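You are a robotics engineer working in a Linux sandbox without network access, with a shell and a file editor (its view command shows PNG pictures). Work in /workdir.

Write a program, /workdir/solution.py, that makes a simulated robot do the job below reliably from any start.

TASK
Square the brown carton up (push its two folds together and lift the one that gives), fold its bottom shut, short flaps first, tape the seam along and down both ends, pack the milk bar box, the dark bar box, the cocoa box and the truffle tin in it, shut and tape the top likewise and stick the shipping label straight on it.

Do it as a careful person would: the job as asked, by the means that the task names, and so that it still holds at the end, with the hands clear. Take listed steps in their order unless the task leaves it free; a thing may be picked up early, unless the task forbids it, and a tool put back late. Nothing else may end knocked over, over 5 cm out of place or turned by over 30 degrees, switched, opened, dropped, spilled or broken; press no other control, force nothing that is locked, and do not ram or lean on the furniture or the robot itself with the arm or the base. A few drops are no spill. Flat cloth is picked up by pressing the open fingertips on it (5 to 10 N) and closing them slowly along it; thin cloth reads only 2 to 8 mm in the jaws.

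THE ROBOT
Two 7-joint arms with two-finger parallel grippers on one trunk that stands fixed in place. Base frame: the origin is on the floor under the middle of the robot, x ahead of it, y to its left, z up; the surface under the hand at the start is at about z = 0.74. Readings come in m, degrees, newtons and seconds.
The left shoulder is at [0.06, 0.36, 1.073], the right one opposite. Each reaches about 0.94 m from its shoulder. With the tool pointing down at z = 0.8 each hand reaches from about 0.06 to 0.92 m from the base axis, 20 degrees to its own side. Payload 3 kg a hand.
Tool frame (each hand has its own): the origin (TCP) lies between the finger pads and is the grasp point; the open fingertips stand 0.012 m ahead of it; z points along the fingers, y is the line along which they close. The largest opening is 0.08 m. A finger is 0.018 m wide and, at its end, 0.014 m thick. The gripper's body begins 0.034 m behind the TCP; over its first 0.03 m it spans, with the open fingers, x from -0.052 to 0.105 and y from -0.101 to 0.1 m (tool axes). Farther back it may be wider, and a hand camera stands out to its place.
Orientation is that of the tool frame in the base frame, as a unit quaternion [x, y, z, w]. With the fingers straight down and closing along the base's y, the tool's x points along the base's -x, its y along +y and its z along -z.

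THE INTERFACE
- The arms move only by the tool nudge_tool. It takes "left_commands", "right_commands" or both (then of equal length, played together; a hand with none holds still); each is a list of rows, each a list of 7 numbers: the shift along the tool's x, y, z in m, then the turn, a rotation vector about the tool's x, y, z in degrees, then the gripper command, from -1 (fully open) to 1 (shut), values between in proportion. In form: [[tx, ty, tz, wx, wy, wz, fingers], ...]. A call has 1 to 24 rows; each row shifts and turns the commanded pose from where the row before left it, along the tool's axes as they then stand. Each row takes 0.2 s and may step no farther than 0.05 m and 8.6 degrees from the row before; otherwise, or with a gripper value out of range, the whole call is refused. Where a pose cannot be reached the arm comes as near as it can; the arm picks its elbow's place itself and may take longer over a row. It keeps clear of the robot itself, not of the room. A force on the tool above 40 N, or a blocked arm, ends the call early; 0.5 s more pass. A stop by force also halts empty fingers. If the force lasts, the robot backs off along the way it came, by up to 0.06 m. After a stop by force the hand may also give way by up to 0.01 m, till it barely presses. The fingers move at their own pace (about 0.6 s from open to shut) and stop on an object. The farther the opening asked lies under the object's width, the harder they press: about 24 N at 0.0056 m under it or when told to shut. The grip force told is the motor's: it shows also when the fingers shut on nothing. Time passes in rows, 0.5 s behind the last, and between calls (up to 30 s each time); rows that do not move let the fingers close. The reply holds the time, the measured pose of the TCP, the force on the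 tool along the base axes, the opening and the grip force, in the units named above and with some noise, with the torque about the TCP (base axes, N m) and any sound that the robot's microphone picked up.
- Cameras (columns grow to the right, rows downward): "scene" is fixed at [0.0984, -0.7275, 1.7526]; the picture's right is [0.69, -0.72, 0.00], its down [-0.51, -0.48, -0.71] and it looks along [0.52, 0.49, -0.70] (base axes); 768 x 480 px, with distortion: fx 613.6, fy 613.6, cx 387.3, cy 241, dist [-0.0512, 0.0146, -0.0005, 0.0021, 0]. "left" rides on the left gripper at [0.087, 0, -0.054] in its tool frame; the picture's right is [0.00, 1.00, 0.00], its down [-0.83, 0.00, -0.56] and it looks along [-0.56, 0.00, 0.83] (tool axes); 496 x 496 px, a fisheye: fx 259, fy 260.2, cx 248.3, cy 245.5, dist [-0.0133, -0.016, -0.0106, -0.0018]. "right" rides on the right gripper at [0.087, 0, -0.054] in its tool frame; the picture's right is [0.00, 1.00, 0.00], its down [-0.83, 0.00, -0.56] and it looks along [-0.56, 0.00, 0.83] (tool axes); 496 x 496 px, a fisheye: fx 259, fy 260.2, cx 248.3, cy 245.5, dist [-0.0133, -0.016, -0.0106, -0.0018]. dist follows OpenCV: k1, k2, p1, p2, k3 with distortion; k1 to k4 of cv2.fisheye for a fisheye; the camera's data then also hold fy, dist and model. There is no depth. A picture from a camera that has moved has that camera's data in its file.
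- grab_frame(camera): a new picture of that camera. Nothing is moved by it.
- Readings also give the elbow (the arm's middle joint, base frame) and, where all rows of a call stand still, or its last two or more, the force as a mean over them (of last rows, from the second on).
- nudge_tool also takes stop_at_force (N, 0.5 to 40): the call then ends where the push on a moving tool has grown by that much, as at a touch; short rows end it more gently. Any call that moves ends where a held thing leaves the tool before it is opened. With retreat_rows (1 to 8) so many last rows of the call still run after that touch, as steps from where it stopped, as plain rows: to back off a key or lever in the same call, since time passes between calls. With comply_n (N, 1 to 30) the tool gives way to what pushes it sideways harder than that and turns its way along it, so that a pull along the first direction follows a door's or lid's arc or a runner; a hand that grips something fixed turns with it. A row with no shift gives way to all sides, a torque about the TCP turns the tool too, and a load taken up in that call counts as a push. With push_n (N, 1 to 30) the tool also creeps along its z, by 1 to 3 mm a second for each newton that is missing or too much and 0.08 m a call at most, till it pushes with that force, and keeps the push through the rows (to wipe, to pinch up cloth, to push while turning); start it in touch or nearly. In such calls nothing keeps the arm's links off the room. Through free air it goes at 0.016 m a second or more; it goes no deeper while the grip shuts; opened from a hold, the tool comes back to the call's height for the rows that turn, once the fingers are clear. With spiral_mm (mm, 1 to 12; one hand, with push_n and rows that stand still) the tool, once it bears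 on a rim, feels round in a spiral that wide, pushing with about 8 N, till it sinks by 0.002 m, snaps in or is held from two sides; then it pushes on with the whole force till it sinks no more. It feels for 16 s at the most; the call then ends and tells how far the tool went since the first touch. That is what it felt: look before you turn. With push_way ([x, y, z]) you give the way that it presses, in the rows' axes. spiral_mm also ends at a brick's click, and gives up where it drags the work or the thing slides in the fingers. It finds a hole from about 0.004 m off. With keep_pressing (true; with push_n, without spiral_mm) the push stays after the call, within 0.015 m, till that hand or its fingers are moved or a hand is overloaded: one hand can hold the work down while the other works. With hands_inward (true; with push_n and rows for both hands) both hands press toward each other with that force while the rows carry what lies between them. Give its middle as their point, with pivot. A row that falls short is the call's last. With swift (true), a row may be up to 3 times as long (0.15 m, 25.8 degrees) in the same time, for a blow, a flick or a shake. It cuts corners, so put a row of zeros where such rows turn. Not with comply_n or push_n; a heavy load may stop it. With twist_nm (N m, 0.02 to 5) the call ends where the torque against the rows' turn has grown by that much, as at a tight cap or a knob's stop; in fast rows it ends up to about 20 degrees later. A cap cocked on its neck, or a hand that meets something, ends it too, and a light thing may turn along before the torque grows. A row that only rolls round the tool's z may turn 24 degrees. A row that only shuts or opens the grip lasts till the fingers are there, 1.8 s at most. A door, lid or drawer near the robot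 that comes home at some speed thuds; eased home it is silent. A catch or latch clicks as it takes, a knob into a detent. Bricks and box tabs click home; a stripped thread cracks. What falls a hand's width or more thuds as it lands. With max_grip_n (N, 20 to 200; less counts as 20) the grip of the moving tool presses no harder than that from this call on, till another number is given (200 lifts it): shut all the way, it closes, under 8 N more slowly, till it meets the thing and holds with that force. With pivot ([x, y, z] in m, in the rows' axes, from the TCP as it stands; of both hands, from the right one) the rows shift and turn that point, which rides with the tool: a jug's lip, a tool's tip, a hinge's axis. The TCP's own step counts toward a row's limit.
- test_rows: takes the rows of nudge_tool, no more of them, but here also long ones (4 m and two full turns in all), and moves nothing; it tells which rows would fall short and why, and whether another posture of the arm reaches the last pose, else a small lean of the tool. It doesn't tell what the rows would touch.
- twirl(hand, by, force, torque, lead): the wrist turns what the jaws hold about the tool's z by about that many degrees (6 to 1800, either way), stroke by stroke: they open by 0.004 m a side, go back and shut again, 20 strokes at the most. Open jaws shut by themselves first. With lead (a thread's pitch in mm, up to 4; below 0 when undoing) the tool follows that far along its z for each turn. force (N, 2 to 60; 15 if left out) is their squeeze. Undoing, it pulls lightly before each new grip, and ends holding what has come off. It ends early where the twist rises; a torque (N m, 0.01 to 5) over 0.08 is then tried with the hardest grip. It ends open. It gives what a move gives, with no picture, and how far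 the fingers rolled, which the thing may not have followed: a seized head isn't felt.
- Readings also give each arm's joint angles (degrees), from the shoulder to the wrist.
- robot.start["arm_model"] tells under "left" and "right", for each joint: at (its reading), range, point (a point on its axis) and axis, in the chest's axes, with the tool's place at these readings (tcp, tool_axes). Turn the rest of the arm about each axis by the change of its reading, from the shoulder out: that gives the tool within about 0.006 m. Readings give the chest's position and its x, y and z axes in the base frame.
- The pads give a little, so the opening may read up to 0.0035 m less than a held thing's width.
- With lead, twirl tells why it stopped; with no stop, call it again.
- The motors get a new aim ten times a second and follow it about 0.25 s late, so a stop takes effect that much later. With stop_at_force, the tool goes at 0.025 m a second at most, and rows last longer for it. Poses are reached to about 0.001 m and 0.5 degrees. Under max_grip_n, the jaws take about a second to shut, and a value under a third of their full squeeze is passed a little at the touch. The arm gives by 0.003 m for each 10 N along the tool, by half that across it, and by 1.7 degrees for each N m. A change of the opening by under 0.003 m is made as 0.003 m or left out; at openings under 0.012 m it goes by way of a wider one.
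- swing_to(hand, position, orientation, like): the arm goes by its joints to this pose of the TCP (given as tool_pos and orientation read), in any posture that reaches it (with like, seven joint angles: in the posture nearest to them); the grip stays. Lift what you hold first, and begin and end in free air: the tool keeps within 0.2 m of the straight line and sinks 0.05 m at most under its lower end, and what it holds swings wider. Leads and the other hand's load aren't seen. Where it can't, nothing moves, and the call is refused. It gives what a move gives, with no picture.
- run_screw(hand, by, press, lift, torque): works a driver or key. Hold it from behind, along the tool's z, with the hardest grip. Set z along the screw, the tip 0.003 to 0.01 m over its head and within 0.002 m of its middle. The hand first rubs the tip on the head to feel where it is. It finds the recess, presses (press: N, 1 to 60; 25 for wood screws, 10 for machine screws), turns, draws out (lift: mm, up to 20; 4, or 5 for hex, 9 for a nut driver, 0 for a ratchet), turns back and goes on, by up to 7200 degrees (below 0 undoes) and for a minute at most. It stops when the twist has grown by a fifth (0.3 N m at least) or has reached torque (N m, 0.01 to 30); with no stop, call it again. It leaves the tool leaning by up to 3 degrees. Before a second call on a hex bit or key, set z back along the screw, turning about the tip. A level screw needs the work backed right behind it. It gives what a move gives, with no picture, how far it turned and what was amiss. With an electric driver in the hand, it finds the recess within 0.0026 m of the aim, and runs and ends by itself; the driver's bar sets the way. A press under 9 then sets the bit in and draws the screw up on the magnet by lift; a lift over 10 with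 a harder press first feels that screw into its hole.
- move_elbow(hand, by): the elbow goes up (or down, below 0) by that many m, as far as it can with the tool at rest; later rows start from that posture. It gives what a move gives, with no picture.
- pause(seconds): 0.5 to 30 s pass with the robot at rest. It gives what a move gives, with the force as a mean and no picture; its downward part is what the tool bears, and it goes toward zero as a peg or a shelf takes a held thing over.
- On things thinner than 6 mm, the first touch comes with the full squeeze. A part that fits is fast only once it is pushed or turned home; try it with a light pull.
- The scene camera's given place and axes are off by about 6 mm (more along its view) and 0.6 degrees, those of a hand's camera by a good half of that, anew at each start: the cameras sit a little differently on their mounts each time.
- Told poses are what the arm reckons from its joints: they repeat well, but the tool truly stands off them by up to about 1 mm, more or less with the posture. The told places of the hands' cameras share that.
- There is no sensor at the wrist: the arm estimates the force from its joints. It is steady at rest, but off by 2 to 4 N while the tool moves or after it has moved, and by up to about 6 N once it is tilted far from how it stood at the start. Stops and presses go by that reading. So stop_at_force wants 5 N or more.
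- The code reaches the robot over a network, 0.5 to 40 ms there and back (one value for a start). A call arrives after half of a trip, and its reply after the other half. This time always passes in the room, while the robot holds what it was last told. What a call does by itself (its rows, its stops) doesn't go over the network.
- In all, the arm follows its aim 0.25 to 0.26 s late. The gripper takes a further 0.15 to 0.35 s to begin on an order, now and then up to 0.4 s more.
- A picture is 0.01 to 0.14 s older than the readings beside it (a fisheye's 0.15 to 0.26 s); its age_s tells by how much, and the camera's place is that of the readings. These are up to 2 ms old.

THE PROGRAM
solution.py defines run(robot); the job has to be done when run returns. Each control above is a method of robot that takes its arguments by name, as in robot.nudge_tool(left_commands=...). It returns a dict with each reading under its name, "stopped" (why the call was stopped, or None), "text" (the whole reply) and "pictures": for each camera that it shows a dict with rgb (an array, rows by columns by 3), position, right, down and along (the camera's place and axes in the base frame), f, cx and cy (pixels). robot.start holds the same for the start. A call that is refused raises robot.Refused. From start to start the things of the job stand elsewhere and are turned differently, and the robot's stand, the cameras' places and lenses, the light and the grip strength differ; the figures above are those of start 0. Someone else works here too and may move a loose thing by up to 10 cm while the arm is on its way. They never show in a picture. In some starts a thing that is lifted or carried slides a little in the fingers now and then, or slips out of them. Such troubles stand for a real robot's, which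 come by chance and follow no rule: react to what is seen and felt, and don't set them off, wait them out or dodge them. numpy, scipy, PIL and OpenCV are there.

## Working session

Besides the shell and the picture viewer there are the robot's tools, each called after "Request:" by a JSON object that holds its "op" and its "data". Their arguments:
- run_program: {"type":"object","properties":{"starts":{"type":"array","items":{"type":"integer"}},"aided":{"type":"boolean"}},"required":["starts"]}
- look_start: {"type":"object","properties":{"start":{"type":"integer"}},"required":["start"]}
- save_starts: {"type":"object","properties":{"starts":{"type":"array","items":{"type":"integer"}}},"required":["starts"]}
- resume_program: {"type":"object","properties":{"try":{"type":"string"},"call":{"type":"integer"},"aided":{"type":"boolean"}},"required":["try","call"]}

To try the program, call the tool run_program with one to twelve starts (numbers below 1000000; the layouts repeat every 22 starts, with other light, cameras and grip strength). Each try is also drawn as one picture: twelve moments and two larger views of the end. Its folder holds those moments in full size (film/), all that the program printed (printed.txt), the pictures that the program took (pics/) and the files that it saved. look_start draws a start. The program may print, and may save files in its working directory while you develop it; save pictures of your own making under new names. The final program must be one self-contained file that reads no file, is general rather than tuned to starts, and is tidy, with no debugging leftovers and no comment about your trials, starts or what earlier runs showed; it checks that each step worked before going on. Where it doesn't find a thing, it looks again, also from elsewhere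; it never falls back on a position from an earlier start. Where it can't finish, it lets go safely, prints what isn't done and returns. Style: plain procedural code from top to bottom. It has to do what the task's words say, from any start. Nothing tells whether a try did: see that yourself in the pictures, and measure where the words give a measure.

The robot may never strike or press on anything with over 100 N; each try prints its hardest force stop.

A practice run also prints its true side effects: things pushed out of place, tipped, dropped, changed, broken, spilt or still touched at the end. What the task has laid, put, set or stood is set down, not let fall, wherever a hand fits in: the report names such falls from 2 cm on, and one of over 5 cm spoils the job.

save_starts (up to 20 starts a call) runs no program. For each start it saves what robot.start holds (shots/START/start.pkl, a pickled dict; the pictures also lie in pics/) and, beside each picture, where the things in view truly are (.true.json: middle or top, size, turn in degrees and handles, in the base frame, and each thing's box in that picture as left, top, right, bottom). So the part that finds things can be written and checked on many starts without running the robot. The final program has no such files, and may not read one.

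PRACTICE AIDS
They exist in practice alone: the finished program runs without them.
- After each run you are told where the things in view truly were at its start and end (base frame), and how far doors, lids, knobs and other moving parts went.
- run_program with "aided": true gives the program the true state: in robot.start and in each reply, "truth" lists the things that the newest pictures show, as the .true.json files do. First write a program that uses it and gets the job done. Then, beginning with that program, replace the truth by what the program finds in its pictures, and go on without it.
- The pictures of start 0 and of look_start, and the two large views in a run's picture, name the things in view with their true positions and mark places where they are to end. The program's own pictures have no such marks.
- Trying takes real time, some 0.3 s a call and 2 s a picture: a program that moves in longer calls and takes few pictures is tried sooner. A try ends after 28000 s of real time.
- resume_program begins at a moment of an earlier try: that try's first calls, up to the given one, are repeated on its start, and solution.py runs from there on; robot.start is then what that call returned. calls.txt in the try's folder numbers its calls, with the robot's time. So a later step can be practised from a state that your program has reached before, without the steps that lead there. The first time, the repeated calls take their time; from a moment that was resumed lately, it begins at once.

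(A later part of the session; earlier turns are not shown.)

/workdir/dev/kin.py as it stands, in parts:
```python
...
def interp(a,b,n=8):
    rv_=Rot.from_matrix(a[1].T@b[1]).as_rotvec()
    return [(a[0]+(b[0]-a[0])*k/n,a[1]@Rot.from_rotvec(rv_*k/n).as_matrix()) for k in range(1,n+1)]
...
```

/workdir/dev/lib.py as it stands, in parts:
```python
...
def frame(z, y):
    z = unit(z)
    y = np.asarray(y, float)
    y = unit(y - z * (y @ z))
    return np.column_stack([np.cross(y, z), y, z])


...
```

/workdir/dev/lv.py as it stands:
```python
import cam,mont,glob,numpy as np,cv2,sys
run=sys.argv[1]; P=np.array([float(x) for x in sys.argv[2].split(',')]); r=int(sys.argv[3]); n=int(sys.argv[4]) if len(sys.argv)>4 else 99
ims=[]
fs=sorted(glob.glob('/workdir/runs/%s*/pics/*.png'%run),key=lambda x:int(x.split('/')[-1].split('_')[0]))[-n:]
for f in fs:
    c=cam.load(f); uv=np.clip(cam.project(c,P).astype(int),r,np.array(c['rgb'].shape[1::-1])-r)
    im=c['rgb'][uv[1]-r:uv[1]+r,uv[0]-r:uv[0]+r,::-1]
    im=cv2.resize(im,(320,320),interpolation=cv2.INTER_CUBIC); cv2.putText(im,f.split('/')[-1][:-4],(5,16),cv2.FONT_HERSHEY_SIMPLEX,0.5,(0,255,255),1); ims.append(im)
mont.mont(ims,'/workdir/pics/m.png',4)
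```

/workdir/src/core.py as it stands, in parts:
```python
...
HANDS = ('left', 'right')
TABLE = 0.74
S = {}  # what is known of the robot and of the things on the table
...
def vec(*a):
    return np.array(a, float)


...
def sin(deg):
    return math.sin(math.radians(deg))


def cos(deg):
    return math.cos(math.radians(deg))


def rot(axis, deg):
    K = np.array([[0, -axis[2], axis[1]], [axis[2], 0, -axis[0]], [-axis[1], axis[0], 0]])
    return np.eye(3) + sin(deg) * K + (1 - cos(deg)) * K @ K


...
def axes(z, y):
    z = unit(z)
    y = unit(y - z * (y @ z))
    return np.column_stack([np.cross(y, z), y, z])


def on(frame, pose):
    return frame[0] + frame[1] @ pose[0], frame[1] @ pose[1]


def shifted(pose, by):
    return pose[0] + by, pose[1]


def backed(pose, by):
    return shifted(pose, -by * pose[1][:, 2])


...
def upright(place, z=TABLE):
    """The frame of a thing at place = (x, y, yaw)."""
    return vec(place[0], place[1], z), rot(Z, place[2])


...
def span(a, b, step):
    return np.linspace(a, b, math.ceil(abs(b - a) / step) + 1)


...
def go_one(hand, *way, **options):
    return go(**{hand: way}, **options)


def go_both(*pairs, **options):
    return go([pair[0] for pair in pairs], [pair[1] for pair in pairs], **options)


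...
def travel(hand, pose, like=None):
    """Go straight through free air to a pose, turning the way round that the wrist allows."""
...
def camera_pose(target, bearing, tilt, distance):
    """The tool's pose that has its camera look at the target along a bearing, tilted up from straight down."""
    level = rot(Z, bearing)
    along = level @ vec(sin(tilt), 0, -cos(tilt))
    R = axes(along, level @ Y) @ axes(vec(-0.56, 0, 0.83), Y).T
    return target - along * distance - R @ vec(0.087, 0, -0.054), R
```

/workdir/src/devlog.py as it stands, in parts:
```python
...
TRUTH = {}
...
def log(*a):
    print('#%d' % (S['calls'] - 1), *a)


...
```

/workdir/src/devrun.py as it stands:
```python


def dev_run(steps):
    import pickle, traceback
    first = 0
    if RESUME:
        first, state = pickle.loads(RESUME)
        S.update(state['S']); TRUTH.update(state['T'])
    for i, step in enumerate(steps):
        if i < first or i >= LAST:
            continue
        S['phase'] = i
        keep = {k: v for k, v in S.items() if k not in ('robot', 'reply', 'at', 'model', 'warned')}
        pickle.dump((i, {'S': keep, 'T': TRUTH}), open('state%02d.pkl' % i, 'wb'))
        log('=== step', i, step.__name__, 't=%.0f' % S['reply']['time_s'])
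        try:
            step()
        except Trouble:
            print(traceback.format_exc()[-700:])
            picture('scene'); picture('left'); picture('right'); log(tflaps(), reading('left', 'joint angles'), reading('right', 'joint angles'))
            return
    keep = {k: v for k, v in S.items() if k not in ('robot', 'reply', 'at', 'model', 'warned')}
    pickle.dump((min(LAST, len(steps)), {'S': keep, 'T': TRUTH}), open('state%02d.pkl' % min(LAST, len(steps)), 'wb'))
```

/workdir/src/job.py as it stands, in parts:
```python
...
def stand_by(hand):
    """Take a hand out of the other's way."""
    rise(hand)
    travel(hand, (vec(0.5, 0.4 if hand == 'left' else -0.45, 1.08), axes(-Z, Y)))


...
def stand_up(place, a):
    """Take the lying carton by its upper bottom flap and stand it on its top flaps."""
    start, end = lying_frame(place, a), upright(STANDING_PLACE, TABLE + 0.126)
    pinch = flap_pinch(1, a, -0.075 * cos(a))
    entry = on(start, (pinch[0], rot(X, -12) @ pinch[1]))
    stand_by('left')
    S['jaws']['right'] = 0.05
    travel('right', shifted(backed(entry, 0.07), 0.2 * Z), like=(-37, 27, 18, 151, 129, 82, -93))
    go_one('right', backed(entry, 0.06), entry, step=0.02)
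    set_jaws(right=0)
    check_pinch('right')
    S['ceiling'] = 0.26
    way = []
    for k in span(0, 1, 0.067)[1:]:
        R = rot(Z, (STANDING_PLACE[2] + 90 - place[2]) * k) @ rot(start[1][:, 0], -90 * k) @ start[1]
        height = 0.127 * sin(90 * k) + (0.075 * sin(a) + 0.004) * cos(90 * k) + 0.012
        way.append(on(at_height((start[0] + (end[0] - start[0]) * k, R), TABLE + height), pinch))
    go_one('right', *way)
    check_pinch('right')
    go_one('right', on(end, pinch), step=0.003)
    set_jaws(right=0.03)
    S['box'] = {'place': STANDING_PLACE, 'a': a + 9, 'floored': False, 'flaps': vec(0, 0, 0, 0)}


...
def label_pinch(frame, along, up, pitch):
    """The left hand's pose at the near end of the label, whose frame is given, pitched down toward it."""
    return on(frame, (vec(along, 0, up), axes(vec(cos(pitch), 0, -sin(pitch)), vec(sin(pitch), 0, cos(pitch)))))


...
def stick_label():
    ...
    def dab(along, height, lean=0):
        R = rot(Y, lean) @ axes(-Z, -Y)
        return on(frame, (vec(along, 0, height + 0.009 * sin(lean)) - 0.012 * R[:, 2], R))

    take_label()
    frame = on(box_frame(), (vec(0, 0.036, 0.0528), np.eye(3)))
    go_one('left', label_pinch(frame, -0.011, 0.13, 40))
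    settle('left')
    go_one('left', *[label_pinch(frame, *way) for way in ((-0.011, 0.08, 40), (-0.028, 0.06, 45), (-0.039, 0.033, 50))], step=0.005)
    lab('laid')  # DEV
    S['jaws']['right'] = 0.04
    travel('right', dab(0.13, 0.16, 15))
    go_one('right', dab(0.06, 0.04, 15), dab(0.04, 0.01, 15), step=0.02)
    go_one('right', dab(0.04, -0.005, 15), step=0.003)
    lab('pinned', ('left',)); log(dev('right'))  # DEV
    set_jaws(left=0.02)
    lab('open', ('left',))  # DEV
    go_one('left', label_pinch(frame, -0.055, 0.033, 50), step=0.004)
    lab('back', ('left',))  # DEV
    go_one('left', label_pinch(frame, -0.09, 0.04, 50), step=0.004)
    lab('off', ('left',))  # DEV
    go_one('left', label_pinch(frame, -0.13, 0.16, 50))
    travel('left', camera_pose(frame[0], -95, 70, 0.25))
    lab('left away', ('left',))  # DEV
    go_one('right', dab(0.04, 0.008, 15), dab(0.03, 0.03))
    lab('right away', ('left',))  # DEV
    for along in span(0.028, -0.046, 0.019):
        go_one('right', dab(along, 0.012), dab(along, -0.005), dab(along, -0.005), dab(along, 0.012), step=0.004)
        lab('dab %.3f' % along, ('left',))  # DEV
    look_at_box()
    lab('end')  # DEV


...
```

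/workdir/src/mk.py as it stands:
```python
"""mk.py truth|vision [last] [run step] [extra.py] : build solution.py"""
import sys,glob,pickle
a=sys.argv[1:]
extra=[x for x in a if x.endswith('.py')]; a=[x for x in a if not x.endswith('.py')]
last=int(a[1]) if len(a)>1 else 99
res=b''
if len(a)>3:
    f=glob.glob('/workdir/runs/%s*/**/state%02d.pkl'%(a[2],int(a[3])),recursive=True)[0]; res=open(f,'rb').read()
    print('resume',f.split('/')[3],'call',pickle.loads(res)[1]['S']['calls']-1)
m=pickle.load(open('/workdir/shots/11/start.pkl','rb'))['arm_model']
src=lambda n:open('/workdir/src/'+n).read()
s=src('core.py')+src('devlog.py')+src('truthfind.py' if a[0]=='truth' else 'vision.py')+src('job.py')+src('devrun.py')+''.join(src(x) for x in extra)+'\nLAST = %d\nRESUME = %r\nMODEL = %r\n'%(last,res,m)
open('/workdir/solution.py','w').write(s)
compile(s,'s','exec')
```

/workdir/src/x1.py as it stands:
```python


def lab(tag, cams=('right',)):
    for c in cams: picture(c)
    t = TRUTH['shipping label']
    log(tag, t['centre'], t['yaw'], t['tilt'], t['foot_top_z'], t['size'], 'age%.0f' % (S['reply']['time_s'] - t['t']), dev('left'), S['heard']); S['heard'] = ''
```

View /workdir/pics/m.png

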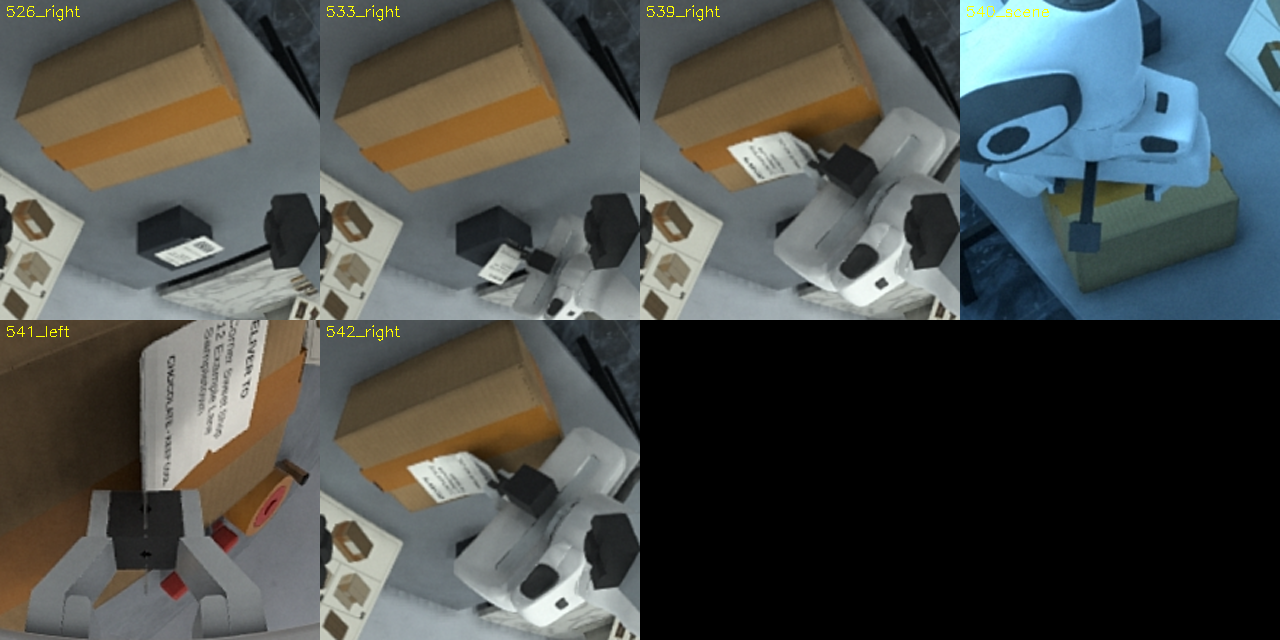

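```bash
cd /workdir; python3 - <<'E'
s=open('/workdir/src/job.py').read()
s=s.replace("travel('right', dab(0.13, 0.16, 15))","travel('right', shifted(dab(0.05, 0.1, 10), -0.2 * frame[1][:, 1]))")
s=s.replace("go_one('right', dab(0.06, 0.04, 15), dab(0.04, 0.01, 15), step=0.02)","go_one('right', dab(0.06, 0.05, 12), dab(0.04, 0.01, 12), step=0.03)")
s=s.replace("-0.005, 15)","-0.005, 12)").replace("0.008, 15)","0.008, 12)")
open('/workdir/src/job.py','w').write(s)
E
python3 src/mk.py truth 99 054 18 x1.py
```

```text
resume 054_start3 call 463
```

Request:
{"op": "resume_program", "data": {"try": "054_start3", "call": 463, "aided": true}}

```text
start 3: the program ran to its end; ended at 875 s after 28 calls; force stops 0; side effects: pk label is still touched; picture: runs/058_start3/film.png
truly, at the start (base frame, m): brown carton middle [0.738, -0.21, 0.742], turned -83.0 degrees; milk bar box middle [0.61, 0.017, 0.758], turned 29.0 degrees; brown carton inside top [0.694, -0.216, 0.818], turned -83.0 degrees; dark bar box middle [0.746, -0.005, 0.758], turned 20.0 degrees; cocoa box middle [0.723, 0.105, 0.758], turned -116.0 degrees; truffle tin middle [0.61, 0.19, 0.758], turned 12.0 degrees; shipping label middle [0.869, 0.136, 0.815], turned -94.0 degrees; brown carton left bottom flap middle [0.649, -0.186, 0.748], turned to 0.0 degrees (shut 90.0, open 0.0); brown carton front bottom flap middle [0.65, -0.222, 0.742], turned to 0.0 degrees (shut 90.0, open 0.0); brown carton left wall middle [0.734, -0.176, 0.748], turned to 2.0 degrees (shut 90.0, open 0.0); brown carton back bottom flap middle [0.669, -0.37, 0.751], turned to 0.0 degrees (shut 90.0, open 0.0); brown carton back wall middle [0.757, -0.359, 0.751], turned to 178.0 degrees (shut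 90.0, open 0.0); brown carton right bottom flap middle [0.677, -0.405, 0.744], turned to -0.0 degrees (shut 90.0, open 0.0); brown carton left top flap middle [0.818, -0.165, 0.748], turned to 0.0 degrees (shut 90.0, open 0.0); brown carton right wall middle [0.762, -0.394, 0.744], turned to 2.0 degrees (shut 90.0, open 0.0); brown carton front top flap middle [0.826, -0.199, 0.742], turned to 0.0 degrees (shut 90.0, open 0.0)
truly, at the end (base frame, m): brown carton middle [0.667, -0.272, 0.792], turned 162.0 degrees; shipping label middle [0.699, -0.166, 0.845], turned -109.0 degrees; brown carton back top flap middle [0.696, -0.16, 0.843], turned to 90.2 degrees (shut 90.0, open 0.0); brown carton left top flap middle [0.757, -0.221, 0.839], turned to 89.9 degrees (shut 90.0, open 0.0); brown carton front top flap middle [0.679, -0.236, 0.843], turned to 90.2 degrees (shut 90.0, open 0.0); brown carton back wall middle [0.708, -0.124, 0.792], turned to 92.5 degrees (shut 90.0, open 0.0); brown carton right top flap middle [0.618, -0.174, 0.839], turned to 89.9 degrees (shut 90.0, open 0.0); brown carton left wall middle [0.794, -0.231, 0.792], turned to 87.5 degrees (shut 90.0, open 0.0); brown carton right wall middle [0.581, -0.164, 0.792], turned to 87.5 degrees (shut 90.0, open 0.0); brown carton right bottom flap middle [0.618, -0.174, 0.745], turned to 89.7 degrees (shut 90.0, open 0.0); carton leaflet middle [1.099, -0.225, 0.873], turned -96.0 degrees; label feeder middle [0.895, 0.134, 0.777], turned -94.0 degrees; red tape gun middle [0.809, -0.584, 0.769], turned -4.0 degrees
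truly, parts that move: brown carton left bottom flap turns from 90 (shut) to 0 (open) degrees: 0 at the start, 0 to 0 on the way, 0 at the end; brown carton front bottom flap turns from 90 (shut) to 0 (open) degrees: 0 at the start, 0 to 0 on the way, 0 at the end; brown carton left wall turns from 90 (shut) to 0 (open) degrees: 2 at the start, 2 to 87.5 on the way, 87.5 at the end; brown carton back bottom flap turns from 90 (shut) to 0 (open) degrees: 0 at the start, 0 to 0 on the way, 0 at the end; brown carton back wall turns from 90 (shut) to 0 (open) degrees: 178 at the start, 92.5 to 178 on the way, 92.5 at the end; brown carton right bottom flap turns from 90 (shut) to 0 (open) degrees: -0 at the start, -0 to 89.7 on the way, 89.7 at the end; brown carton left top flap turns from 90 (shut) to 0 (open) degrees: 0 at the start, 0 to 90 on the way, 89.9 at the end; brown carton right wall turns from 90 (shut) to 0 (open) degrees: 2 at the start, 2 to 87.5 on the way, 87.5 at the end
#463 === step 18 stick_label t=833
#464 swing left [0.739 0.145 1.015] [  2  22  11 107 -91   9   3] [ 53  27 -42 117 -28  -8 -41]
#470 shut [0.871, 0.135, 0.838] -94.0 39 [0.815, 0.861] [0.076, 0.114, 0.0] age0 dp[ 0.5 -0.5  2. ] dr[-0.  -0.3 -0. ] F[3 0 2] g0.3/33 heard: snap
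#476 laid [0.707, -0.169, 0.863] -108.0 10 [0.844, 0.881] [0.076, 0.114, 0.0] age0 dp[-0.2 -0.6  0.2] dr[-0.4 -0.1 -0.3] F[ 0 -1  0] g0.3/33 
#480 pinned [0.707, -0.169, 0.863] -108.0 11 [0.845, 0.881] [0.076, 0.114, 0.0] age0 dp[-0.5 -1.   0.9] dr[-0.3 -0.2 -0.4] F[ 1 -1  0] g0.3/32 
#480 dp[0.4 0.3 5. ] dr[ 0.  -0.3 -0.1] F[-4 -2 10] g40.0/0
#482 open [0.702, -0.167, 0.86] -109.0 17 [0.845, 0.876] [0.076, 0.114, 0.0] age0 dp[-0.7 -0.9  1.1] dr[-0.3 -0.2 -0.4] F[1 0 0] g20.1/0 
#484 back [0.699, -0.166, 0.845] -109.0 2 [0.845, 0.846] [0.076, 0.114, 0.0] age0 dp[-0.1 -1.   0.5] dr[-0.3 -0.2 -0.4] F[ 1 -1  0] g20.1/0 
#486 off [0.699, -0.166, 0.845] -109.0 1 [0.845, 0.846] [0.076, 0.114, 0.0] age0 dp[-0.9 -0.4  0.6] dr[-0.3 -0.2 -0.4] F[ 1 -1 -1] g20.1/0 
   #487 >> left hand out of reach, approached as far as the arm can: row 1 (row 1: the arm would meet the other arm; short by 0.004 m and 0.0 degrees)
   #488 >> left hand out of reach, approached as far as the arm can: row 1 (row 1: the arm would meet the other arm; short by 0.023 m and 0.0 degrees)
Traceback (most recent call last):
  File "solution.py", line 1092, in dev_run
    step()
    ~~~~^^
  File "solution.py", line 1013, in stick_label
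    go_one('left', label_pinch(frame, -0.13, 0.16, 50))
    ~~~~~~^^^^^^^^^^^^^^^^^^^^^^^^^^^^^^^^^^^^^^^^^^^^^
  File "solution.py", line 186, in go_one
    return go(**{hand: way}, **options)
  File "solution.py", line 181, in go
    return go(**rest, step=step, turn=turn, touch=touch) if stations[row:] else True
           ~~^^^^^^^^^^^^^^^^^^^^^^^^^^^^^^^^^^^^^^^^^^^
  File "solution.py", line 179, in go
    raise Trouble('a pose is out of reach')
<run_path>.Trouble: a pose is out of reach

#491 KT=90 FT=90 LT=90 LW=88 RB=90 RT=90 [ 66.3  36.3 -28.5 107.6 -31.6   4.1 -29.4] [  -1.5   49.9   21.2   76.3  -10.7   66.3 -143. ]
```

```bash
cd /workdir/dev; python3 lv.py 058 0.69,-0.165,0.85 130 16
```

```text
(no output)
```

View /workdir/pics/m.png

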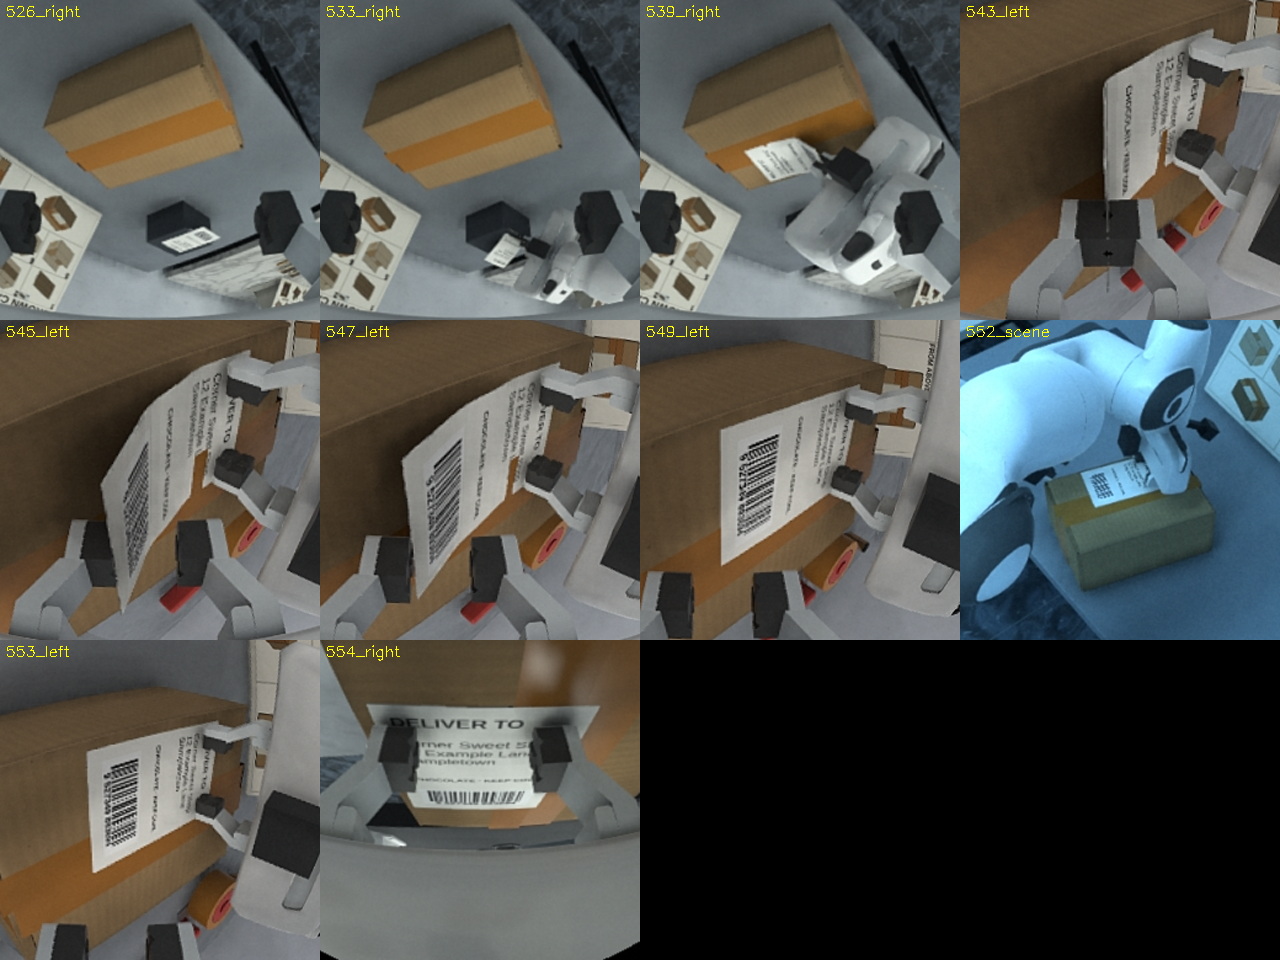

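```bash
cd /workdir; python3 - <<'E'
s=open('/workdir/src/job.py').read()
s=s.replace("go_one('left', label_pinch(frame, -0.13, 0.16, 50))","go_one('left', shifted(label_pinch(frame, -0.1, 0.06, 50), 0.2 * frame[1][:, 1]))")
s=s.replace("    travel('left', camera_pose(frame[0], -95, 70, 0.25))\n","    stand_by('left')\n")
s=s.replace("    lab('end')  # DEV\n","    lab('end'); tilt_test()  # DEV\n")
open('/workdir/src/job.py','w').write(s)
open('/workdir/src/x1.py','a').write('''
def tilt_test():
    def clamp(angle, press=0.008, lift=0.0):
        frame = on(upright(S['box']['place'], TABLE + 0.052 + lift), (np.zeros(3), rot(Y, angle)))
        tilt = np.interp(angle, [20, 160], [25, -10])
        pair = []
        for side in (1, -1):
            z, x = -side * cos(tilt) * Y - sin(tilt) * Z, side * sin(tilt) * Y - cos(tilt) * Z
            tip = vec(0, side * (0.0785 - press), 0.012) + 0.009 * np.sign(tilt) * x
            pair.append(on(frame, (tip - 0.012 * z, axes(z, np.cross(z, x)))))
        return pair
    wide = clamp(0, -0.03)
    for hand, pose, like in zip(HANDS, wide, ((18, 60, 13, 66, 61, 68, -119), (-9, 22, 2, 128, 89, 61, -147))):
        travel(hand, shifted(backed(pose, 0.02), 0.2 * Z), like=like)
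    go_both(wide); go_both(clamp(0), step=0.004); go_both(clamp(0, lift=0.1), step=0.01)
    for a in (60, 120, 150):
        go_both(*[clamp(x, lift=0.1) for x in span(a - 60 if a < 150 else 120, a, 4)]); lab('tilt %d' % a, ('scene', 'left', 'right')); log(TRUTH['brown carton back top flap'])
''')
E
python3 src/mk.py truth 99 054 18 x1.py
```

```text
resume 054_start3 call 463
```

Request:
{"op": "resume_program", "data": {"try": "054_start3", "call": 463, "aided": true}}

```text
start 3: the program ran to its end; ended at 904 s after 44 calls; force stops 0; side effects: none; picture: runs/059_start3/film.png
truly, at the start (base frame, m): brown carton middle [0.738, -0.21, 0.742], turned -83.0 degrees; milk bar box middle [0.61, 0.017, 0.758], turned 29.0 degrees; brown carton inside top [0.694, -0.216, 0.818], turned -83.0 degrees; dark bar box middle [0.746, -0.005, 0.758], turned 20.0 degrees; cocoa box middle [0.723, 0.105, 0.758], turned -116.0 degrees; truffle tin middle [0.61, 0.19, 0.758], turned 12.0 degrees; shipping label middle [0.869, 0.136, 0.815], turned -94.0 degrees; brown carton left bottom flap middle [0.649, -0.186, 0.748], turned to 0.0 degrees (shut 90.0, open 0.0); brown carton front bottom flap middle [0.65, -0.222, 0.742], turned to 0.0 degrees (shut 90.0, open 0.0); brown carton left wall middle [0.734, -0.176, 0.748], turned to 2.0 degrees (shut 90.0, open 0.0); brown carton back bottom flap middle [0.669, -0.37, 0.751], turned to 0.0 degrees (shut 90.0, open 0.0); brown carton back wall middle [0.757, -0.359, 0.751], turned to 178.0 degrees (shut 90.0, open 0.0); brown carton right bottom flap middle [0.677, -0.405, 0.744], turned to -0.0 degrees (shut 90.0, open 0.0); brown carton left top flap middle [0.818, -0.165, 0.748], turned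 to 0.0 degrees (shut 90.0, open 0.0); brown carton right wall middle [0.762, -0.394, 0.744], turned to 2.0 degrees (shut 90.0, open 0.0); brown carton front top flap middle [0.826, -0.199, 0.742], turned to 0.0 degrees (shut 90.0, open 0.0)
truly, at the end (base frame, m): brown carton middle [0.668, -0.273, 0.792], turned 163.0 degrees; shipping label middle [0.702, -0.167, 0.845], turned -108.0 degrees; brown carton back top flap middle [0.697, -0.161, 0.843], turned to 90.2 degrees (shut 90.0, open 0.0); brown carton right top flap middle [0.618, -0.175, 0.839], turned to 89.9 degrees (shut 90.0, open 0.0); brown carton front top flap middle [0.68, -0.236, 0.843], turned to 90.2 degrees (shut 90.0, open 0.0); brown carton left top flap middle [0.758, -0.222, 0.839], turned to 89.9 degrees (shut 90.0, open 0.0); brown carton back wall middle [0.708, -0.124, 0.792], turned to 92.5 degrees (shut 90.0, open 0.0); brown carton right wall middle [0.581, -0.165, 0.792], turned to 87.5 degrees (shut 90.0, open 0.0); brown carton left wall middle [0.795, -0.232, 0.792], turned to 87.5 degrees (shut 90.0, open 0.0); label feeder middle [0.895, 0.134, 0.777], turned -94.0 degrees
truly, parts that move: brown carton left bottom flap turns from 90 (shut) to 0 (open) degrees: 0 at the start, 0 to 0 on the way, 0 at the end; brown carton front bottom flap turns from 90 (shut) to 0 (open) degrees: 0 at the start, 0 to 0 on the way, 0 at the end; brown carton left wall turns from 90 (shut) to 0 (open) degrees: 2 at the start, 2 to 87.5 on the way, 87.5 at the end; brown carton back bottom flap turns from 90 (shut) to 0 (open) degrees: 0 at the start, 0 to 0 on the way, 0 at the end; brown carton back wall turns from 90 (shut) to 0 (open) degrees: 178 at the start, 92.5 to 178 on the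 way, 92.5 at the end; brown carton right bottom flap turns from 90 (shut) to 0 (open) degrees: -0 at the start, -0 to -0 on the way, -0 at the end; brown carton left top flap turns from 90 (shut) to 0 (open) degrees: 0 at the start, 0 to 90 on the way, 89.9 at the end; brown carton right wall turns from 90 (shut) to 0 (open) degrees: 2 at the start, 2 to 87.5 on the way, 87.5 at the end
.1 -0.2] F[ 2 -2 -1] g0.3/32 
#480 dp[ 0.9 -0.5  5.1] dr[-0.  -0.4 -0.3] F[-4 -1 11] g40.0/1
#482 open [0.704, -0.168, 0.86] -108.0 16 [0.845, 0.875] [0.076, 0.114, 0.0] age0 dp[-0.1 -1.2  1. ] dr[-0.2  0.  -0.7] F[ 0 -1 -1] g20.1/0 
#484 back [0.702, -0.167, 0.846] -108.0 2 [0.845, 0.847] [0.076, 0.114, 0.0] age0 dp[-0.3 -1.1  1.3] dr[-0.2  0.  -0.7] F[ 1 -1  1] g20.1/0 
#486 off [0.702, -0.167, 0.846] -108.0 2 [0.845, 0.847] [0.076, 0.114, 0.0] age0 dp[-0.6 -0.6  0.7] dr[-0.2  0.  -0.7] F[ 1 -1  0] g20.1/0 
#490 left away [0.702, -0.167, 0.846] -108.0 2 [0.845, 0.847] [0.076, 0.114, 0.0] age0 dp[0. 0. 0.] dr[0. 0. 0.] F[-1  0  0] g20.1/0 
#492 right away [0.702, -0.167, 0.845] -108.0 0 [0.845, 0.845] [0.076, 0.114, 0.0] age0 dp[ 0.2 -0.1 -0.1] dr[-0.  -0.  -0.1] F[-1  0 -1] g20.1/0 
#494 dab 0.028 [0.702, -0.167, 0.845] -108.0 0 [0.845, 0.845] [0.076, 0.114, 0.0] age0 dp[-0.1  0.   0. ] dr[-0.  -0.  -0.1] F[-1  0 -1] g20.1/0 
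#496 dab 0.010 [0.702, -0.167, 0.845] -108.0 0 [0.845, 0.845] [0.076, 0.114, 0.0] age0 dp[0. 0. 0.] dr[-0.  -0.  -0.1] F[-1  0 -1] g20.1/0 
#498 dab -0.009 [0.702, -0.167, 0.845] -108.0 0 [0.845, 0.845] [0.076, 0.114, 0.0] age0 dp[ 0.1  0.  -0.1] dr[-0.  -0.  -0.1] F[-1  0 -1] g20.1/0 
#500 dab -0.027 [0.702, -0.167, 0.845] -108.0 0 [0.845, 0.845] [0.076, 0.114, 0.0] age0 dp[0. 0. 0.] dr[-0.  -0.  -0.1] F[ 0  0 -1] g20.1/0 
#502 dab -0.046 [0.702, -0.167, 0.845] -108.0 0 [0.845, 0.845] [0.076, 0.114, 0.0] age0 dp[-0.1  0.   0. ] dr[-0.  -0.  -0.1] F[ 0  0 -1] g20.1/0 
   #504 >> left hand out of reach, approached as far as the arm can: row 12 (row 12: the arm would meet the other arm; short by 0.03 m and 3.0 degrees)
_box
    S['box'] = find_box(watch(box_frame()[0]), S['box'])
                        ~~~~~^^^^^^^^^^^^^^^^
  File "solution.py", line 360, in watch
    travel(hand, watch_pose(hand, target))
    ~~~~~~^^^^^^^^^^^^^^^^^^^^^^^^^^^^^^^^
  File "solution.py", line 213, in travel
    go_one(hand, *[(p + (pose[0] - p) * k, forward(hand, q + (goal - q) * k)[0][1]) for k in shares], pose)
    ~~~~~~^^^^^^^^^^^^^^^^^^^^^^^^^^^^^^^^^^^^^^^^^^^^^^^^^^^^^^^^^^^^^^^^^^^^^^^^^^^^^^^^^^^^^^^^^^^^^^^^^
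  File "solution.py", line 186, in go_one
    return go(**{hand: way}, **options)
  File "solution.py", line 179, in go
    raise Trouble('a pose is out of reach')
<run_path>.Trouble: a pose is out of reach

#507 KT=90 FT=90 LT=90 LW=88 RT=90 [ 53.6   7.  -15.5 109.9   2.1  56.   -4.5] [  -1.4   22.5   22.6  107.   -10.9   52.4 -135.3]
```

```bash
cd /workdir/dev; python3 lv.py 059 0.69,-0.165,0.87 150 12
```

```text
(no output)
```

View /workdir/pics/m.png

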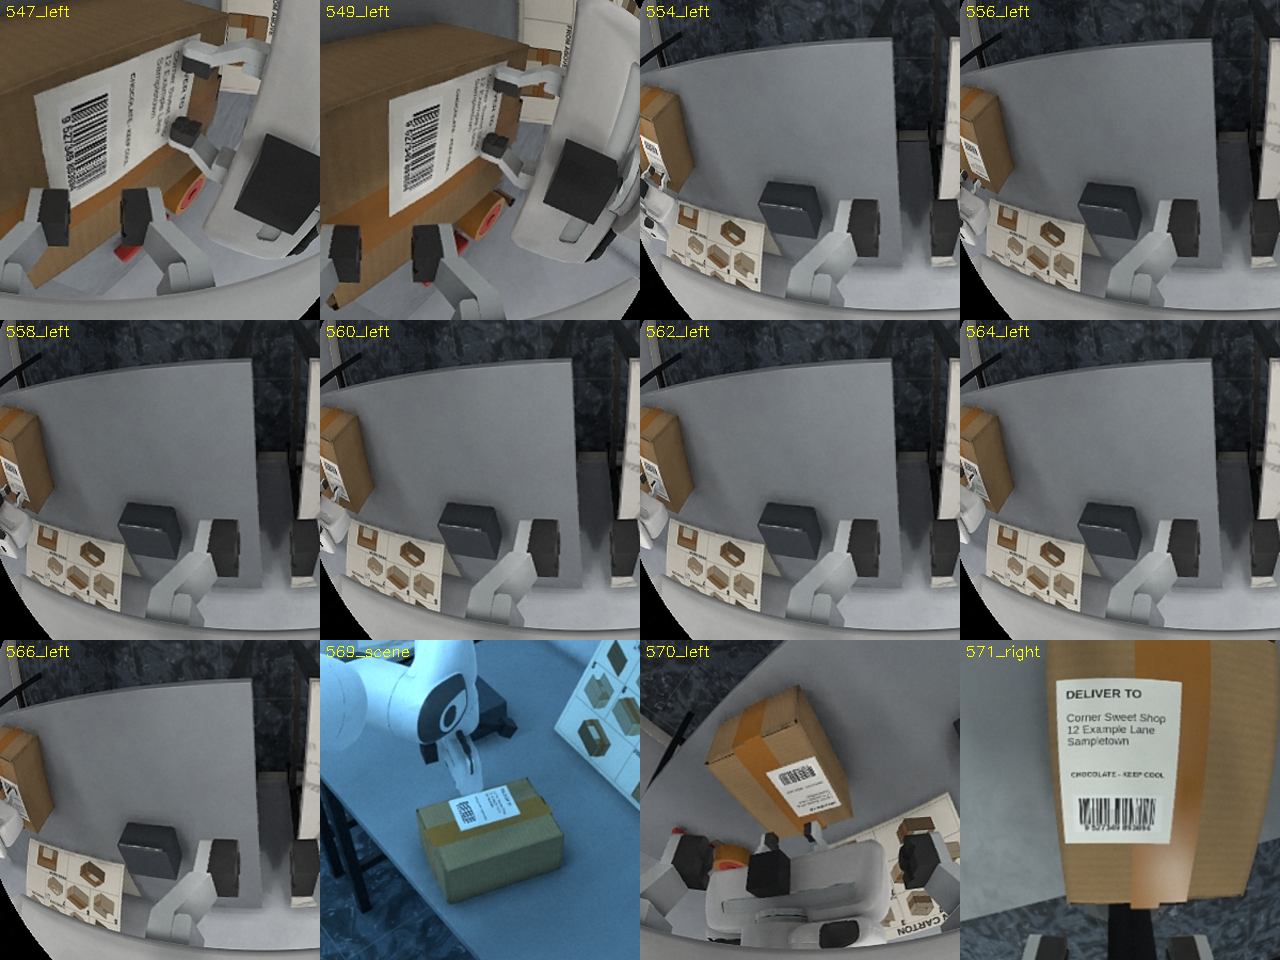

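```bash
cd /workdir; ls; wc -l src/*.py
```

```text
dev
pics
runs
shots
solution.py
src
start0
tools_show.py
  229 src/core.py
   34 src/devlog.py
   23 src/devrun.py
   50 src/dry.py
  761 src/job.py
   14 src/mk.py
   51 src/truthfind.py
   25 src/x1.py
 1187 total
```

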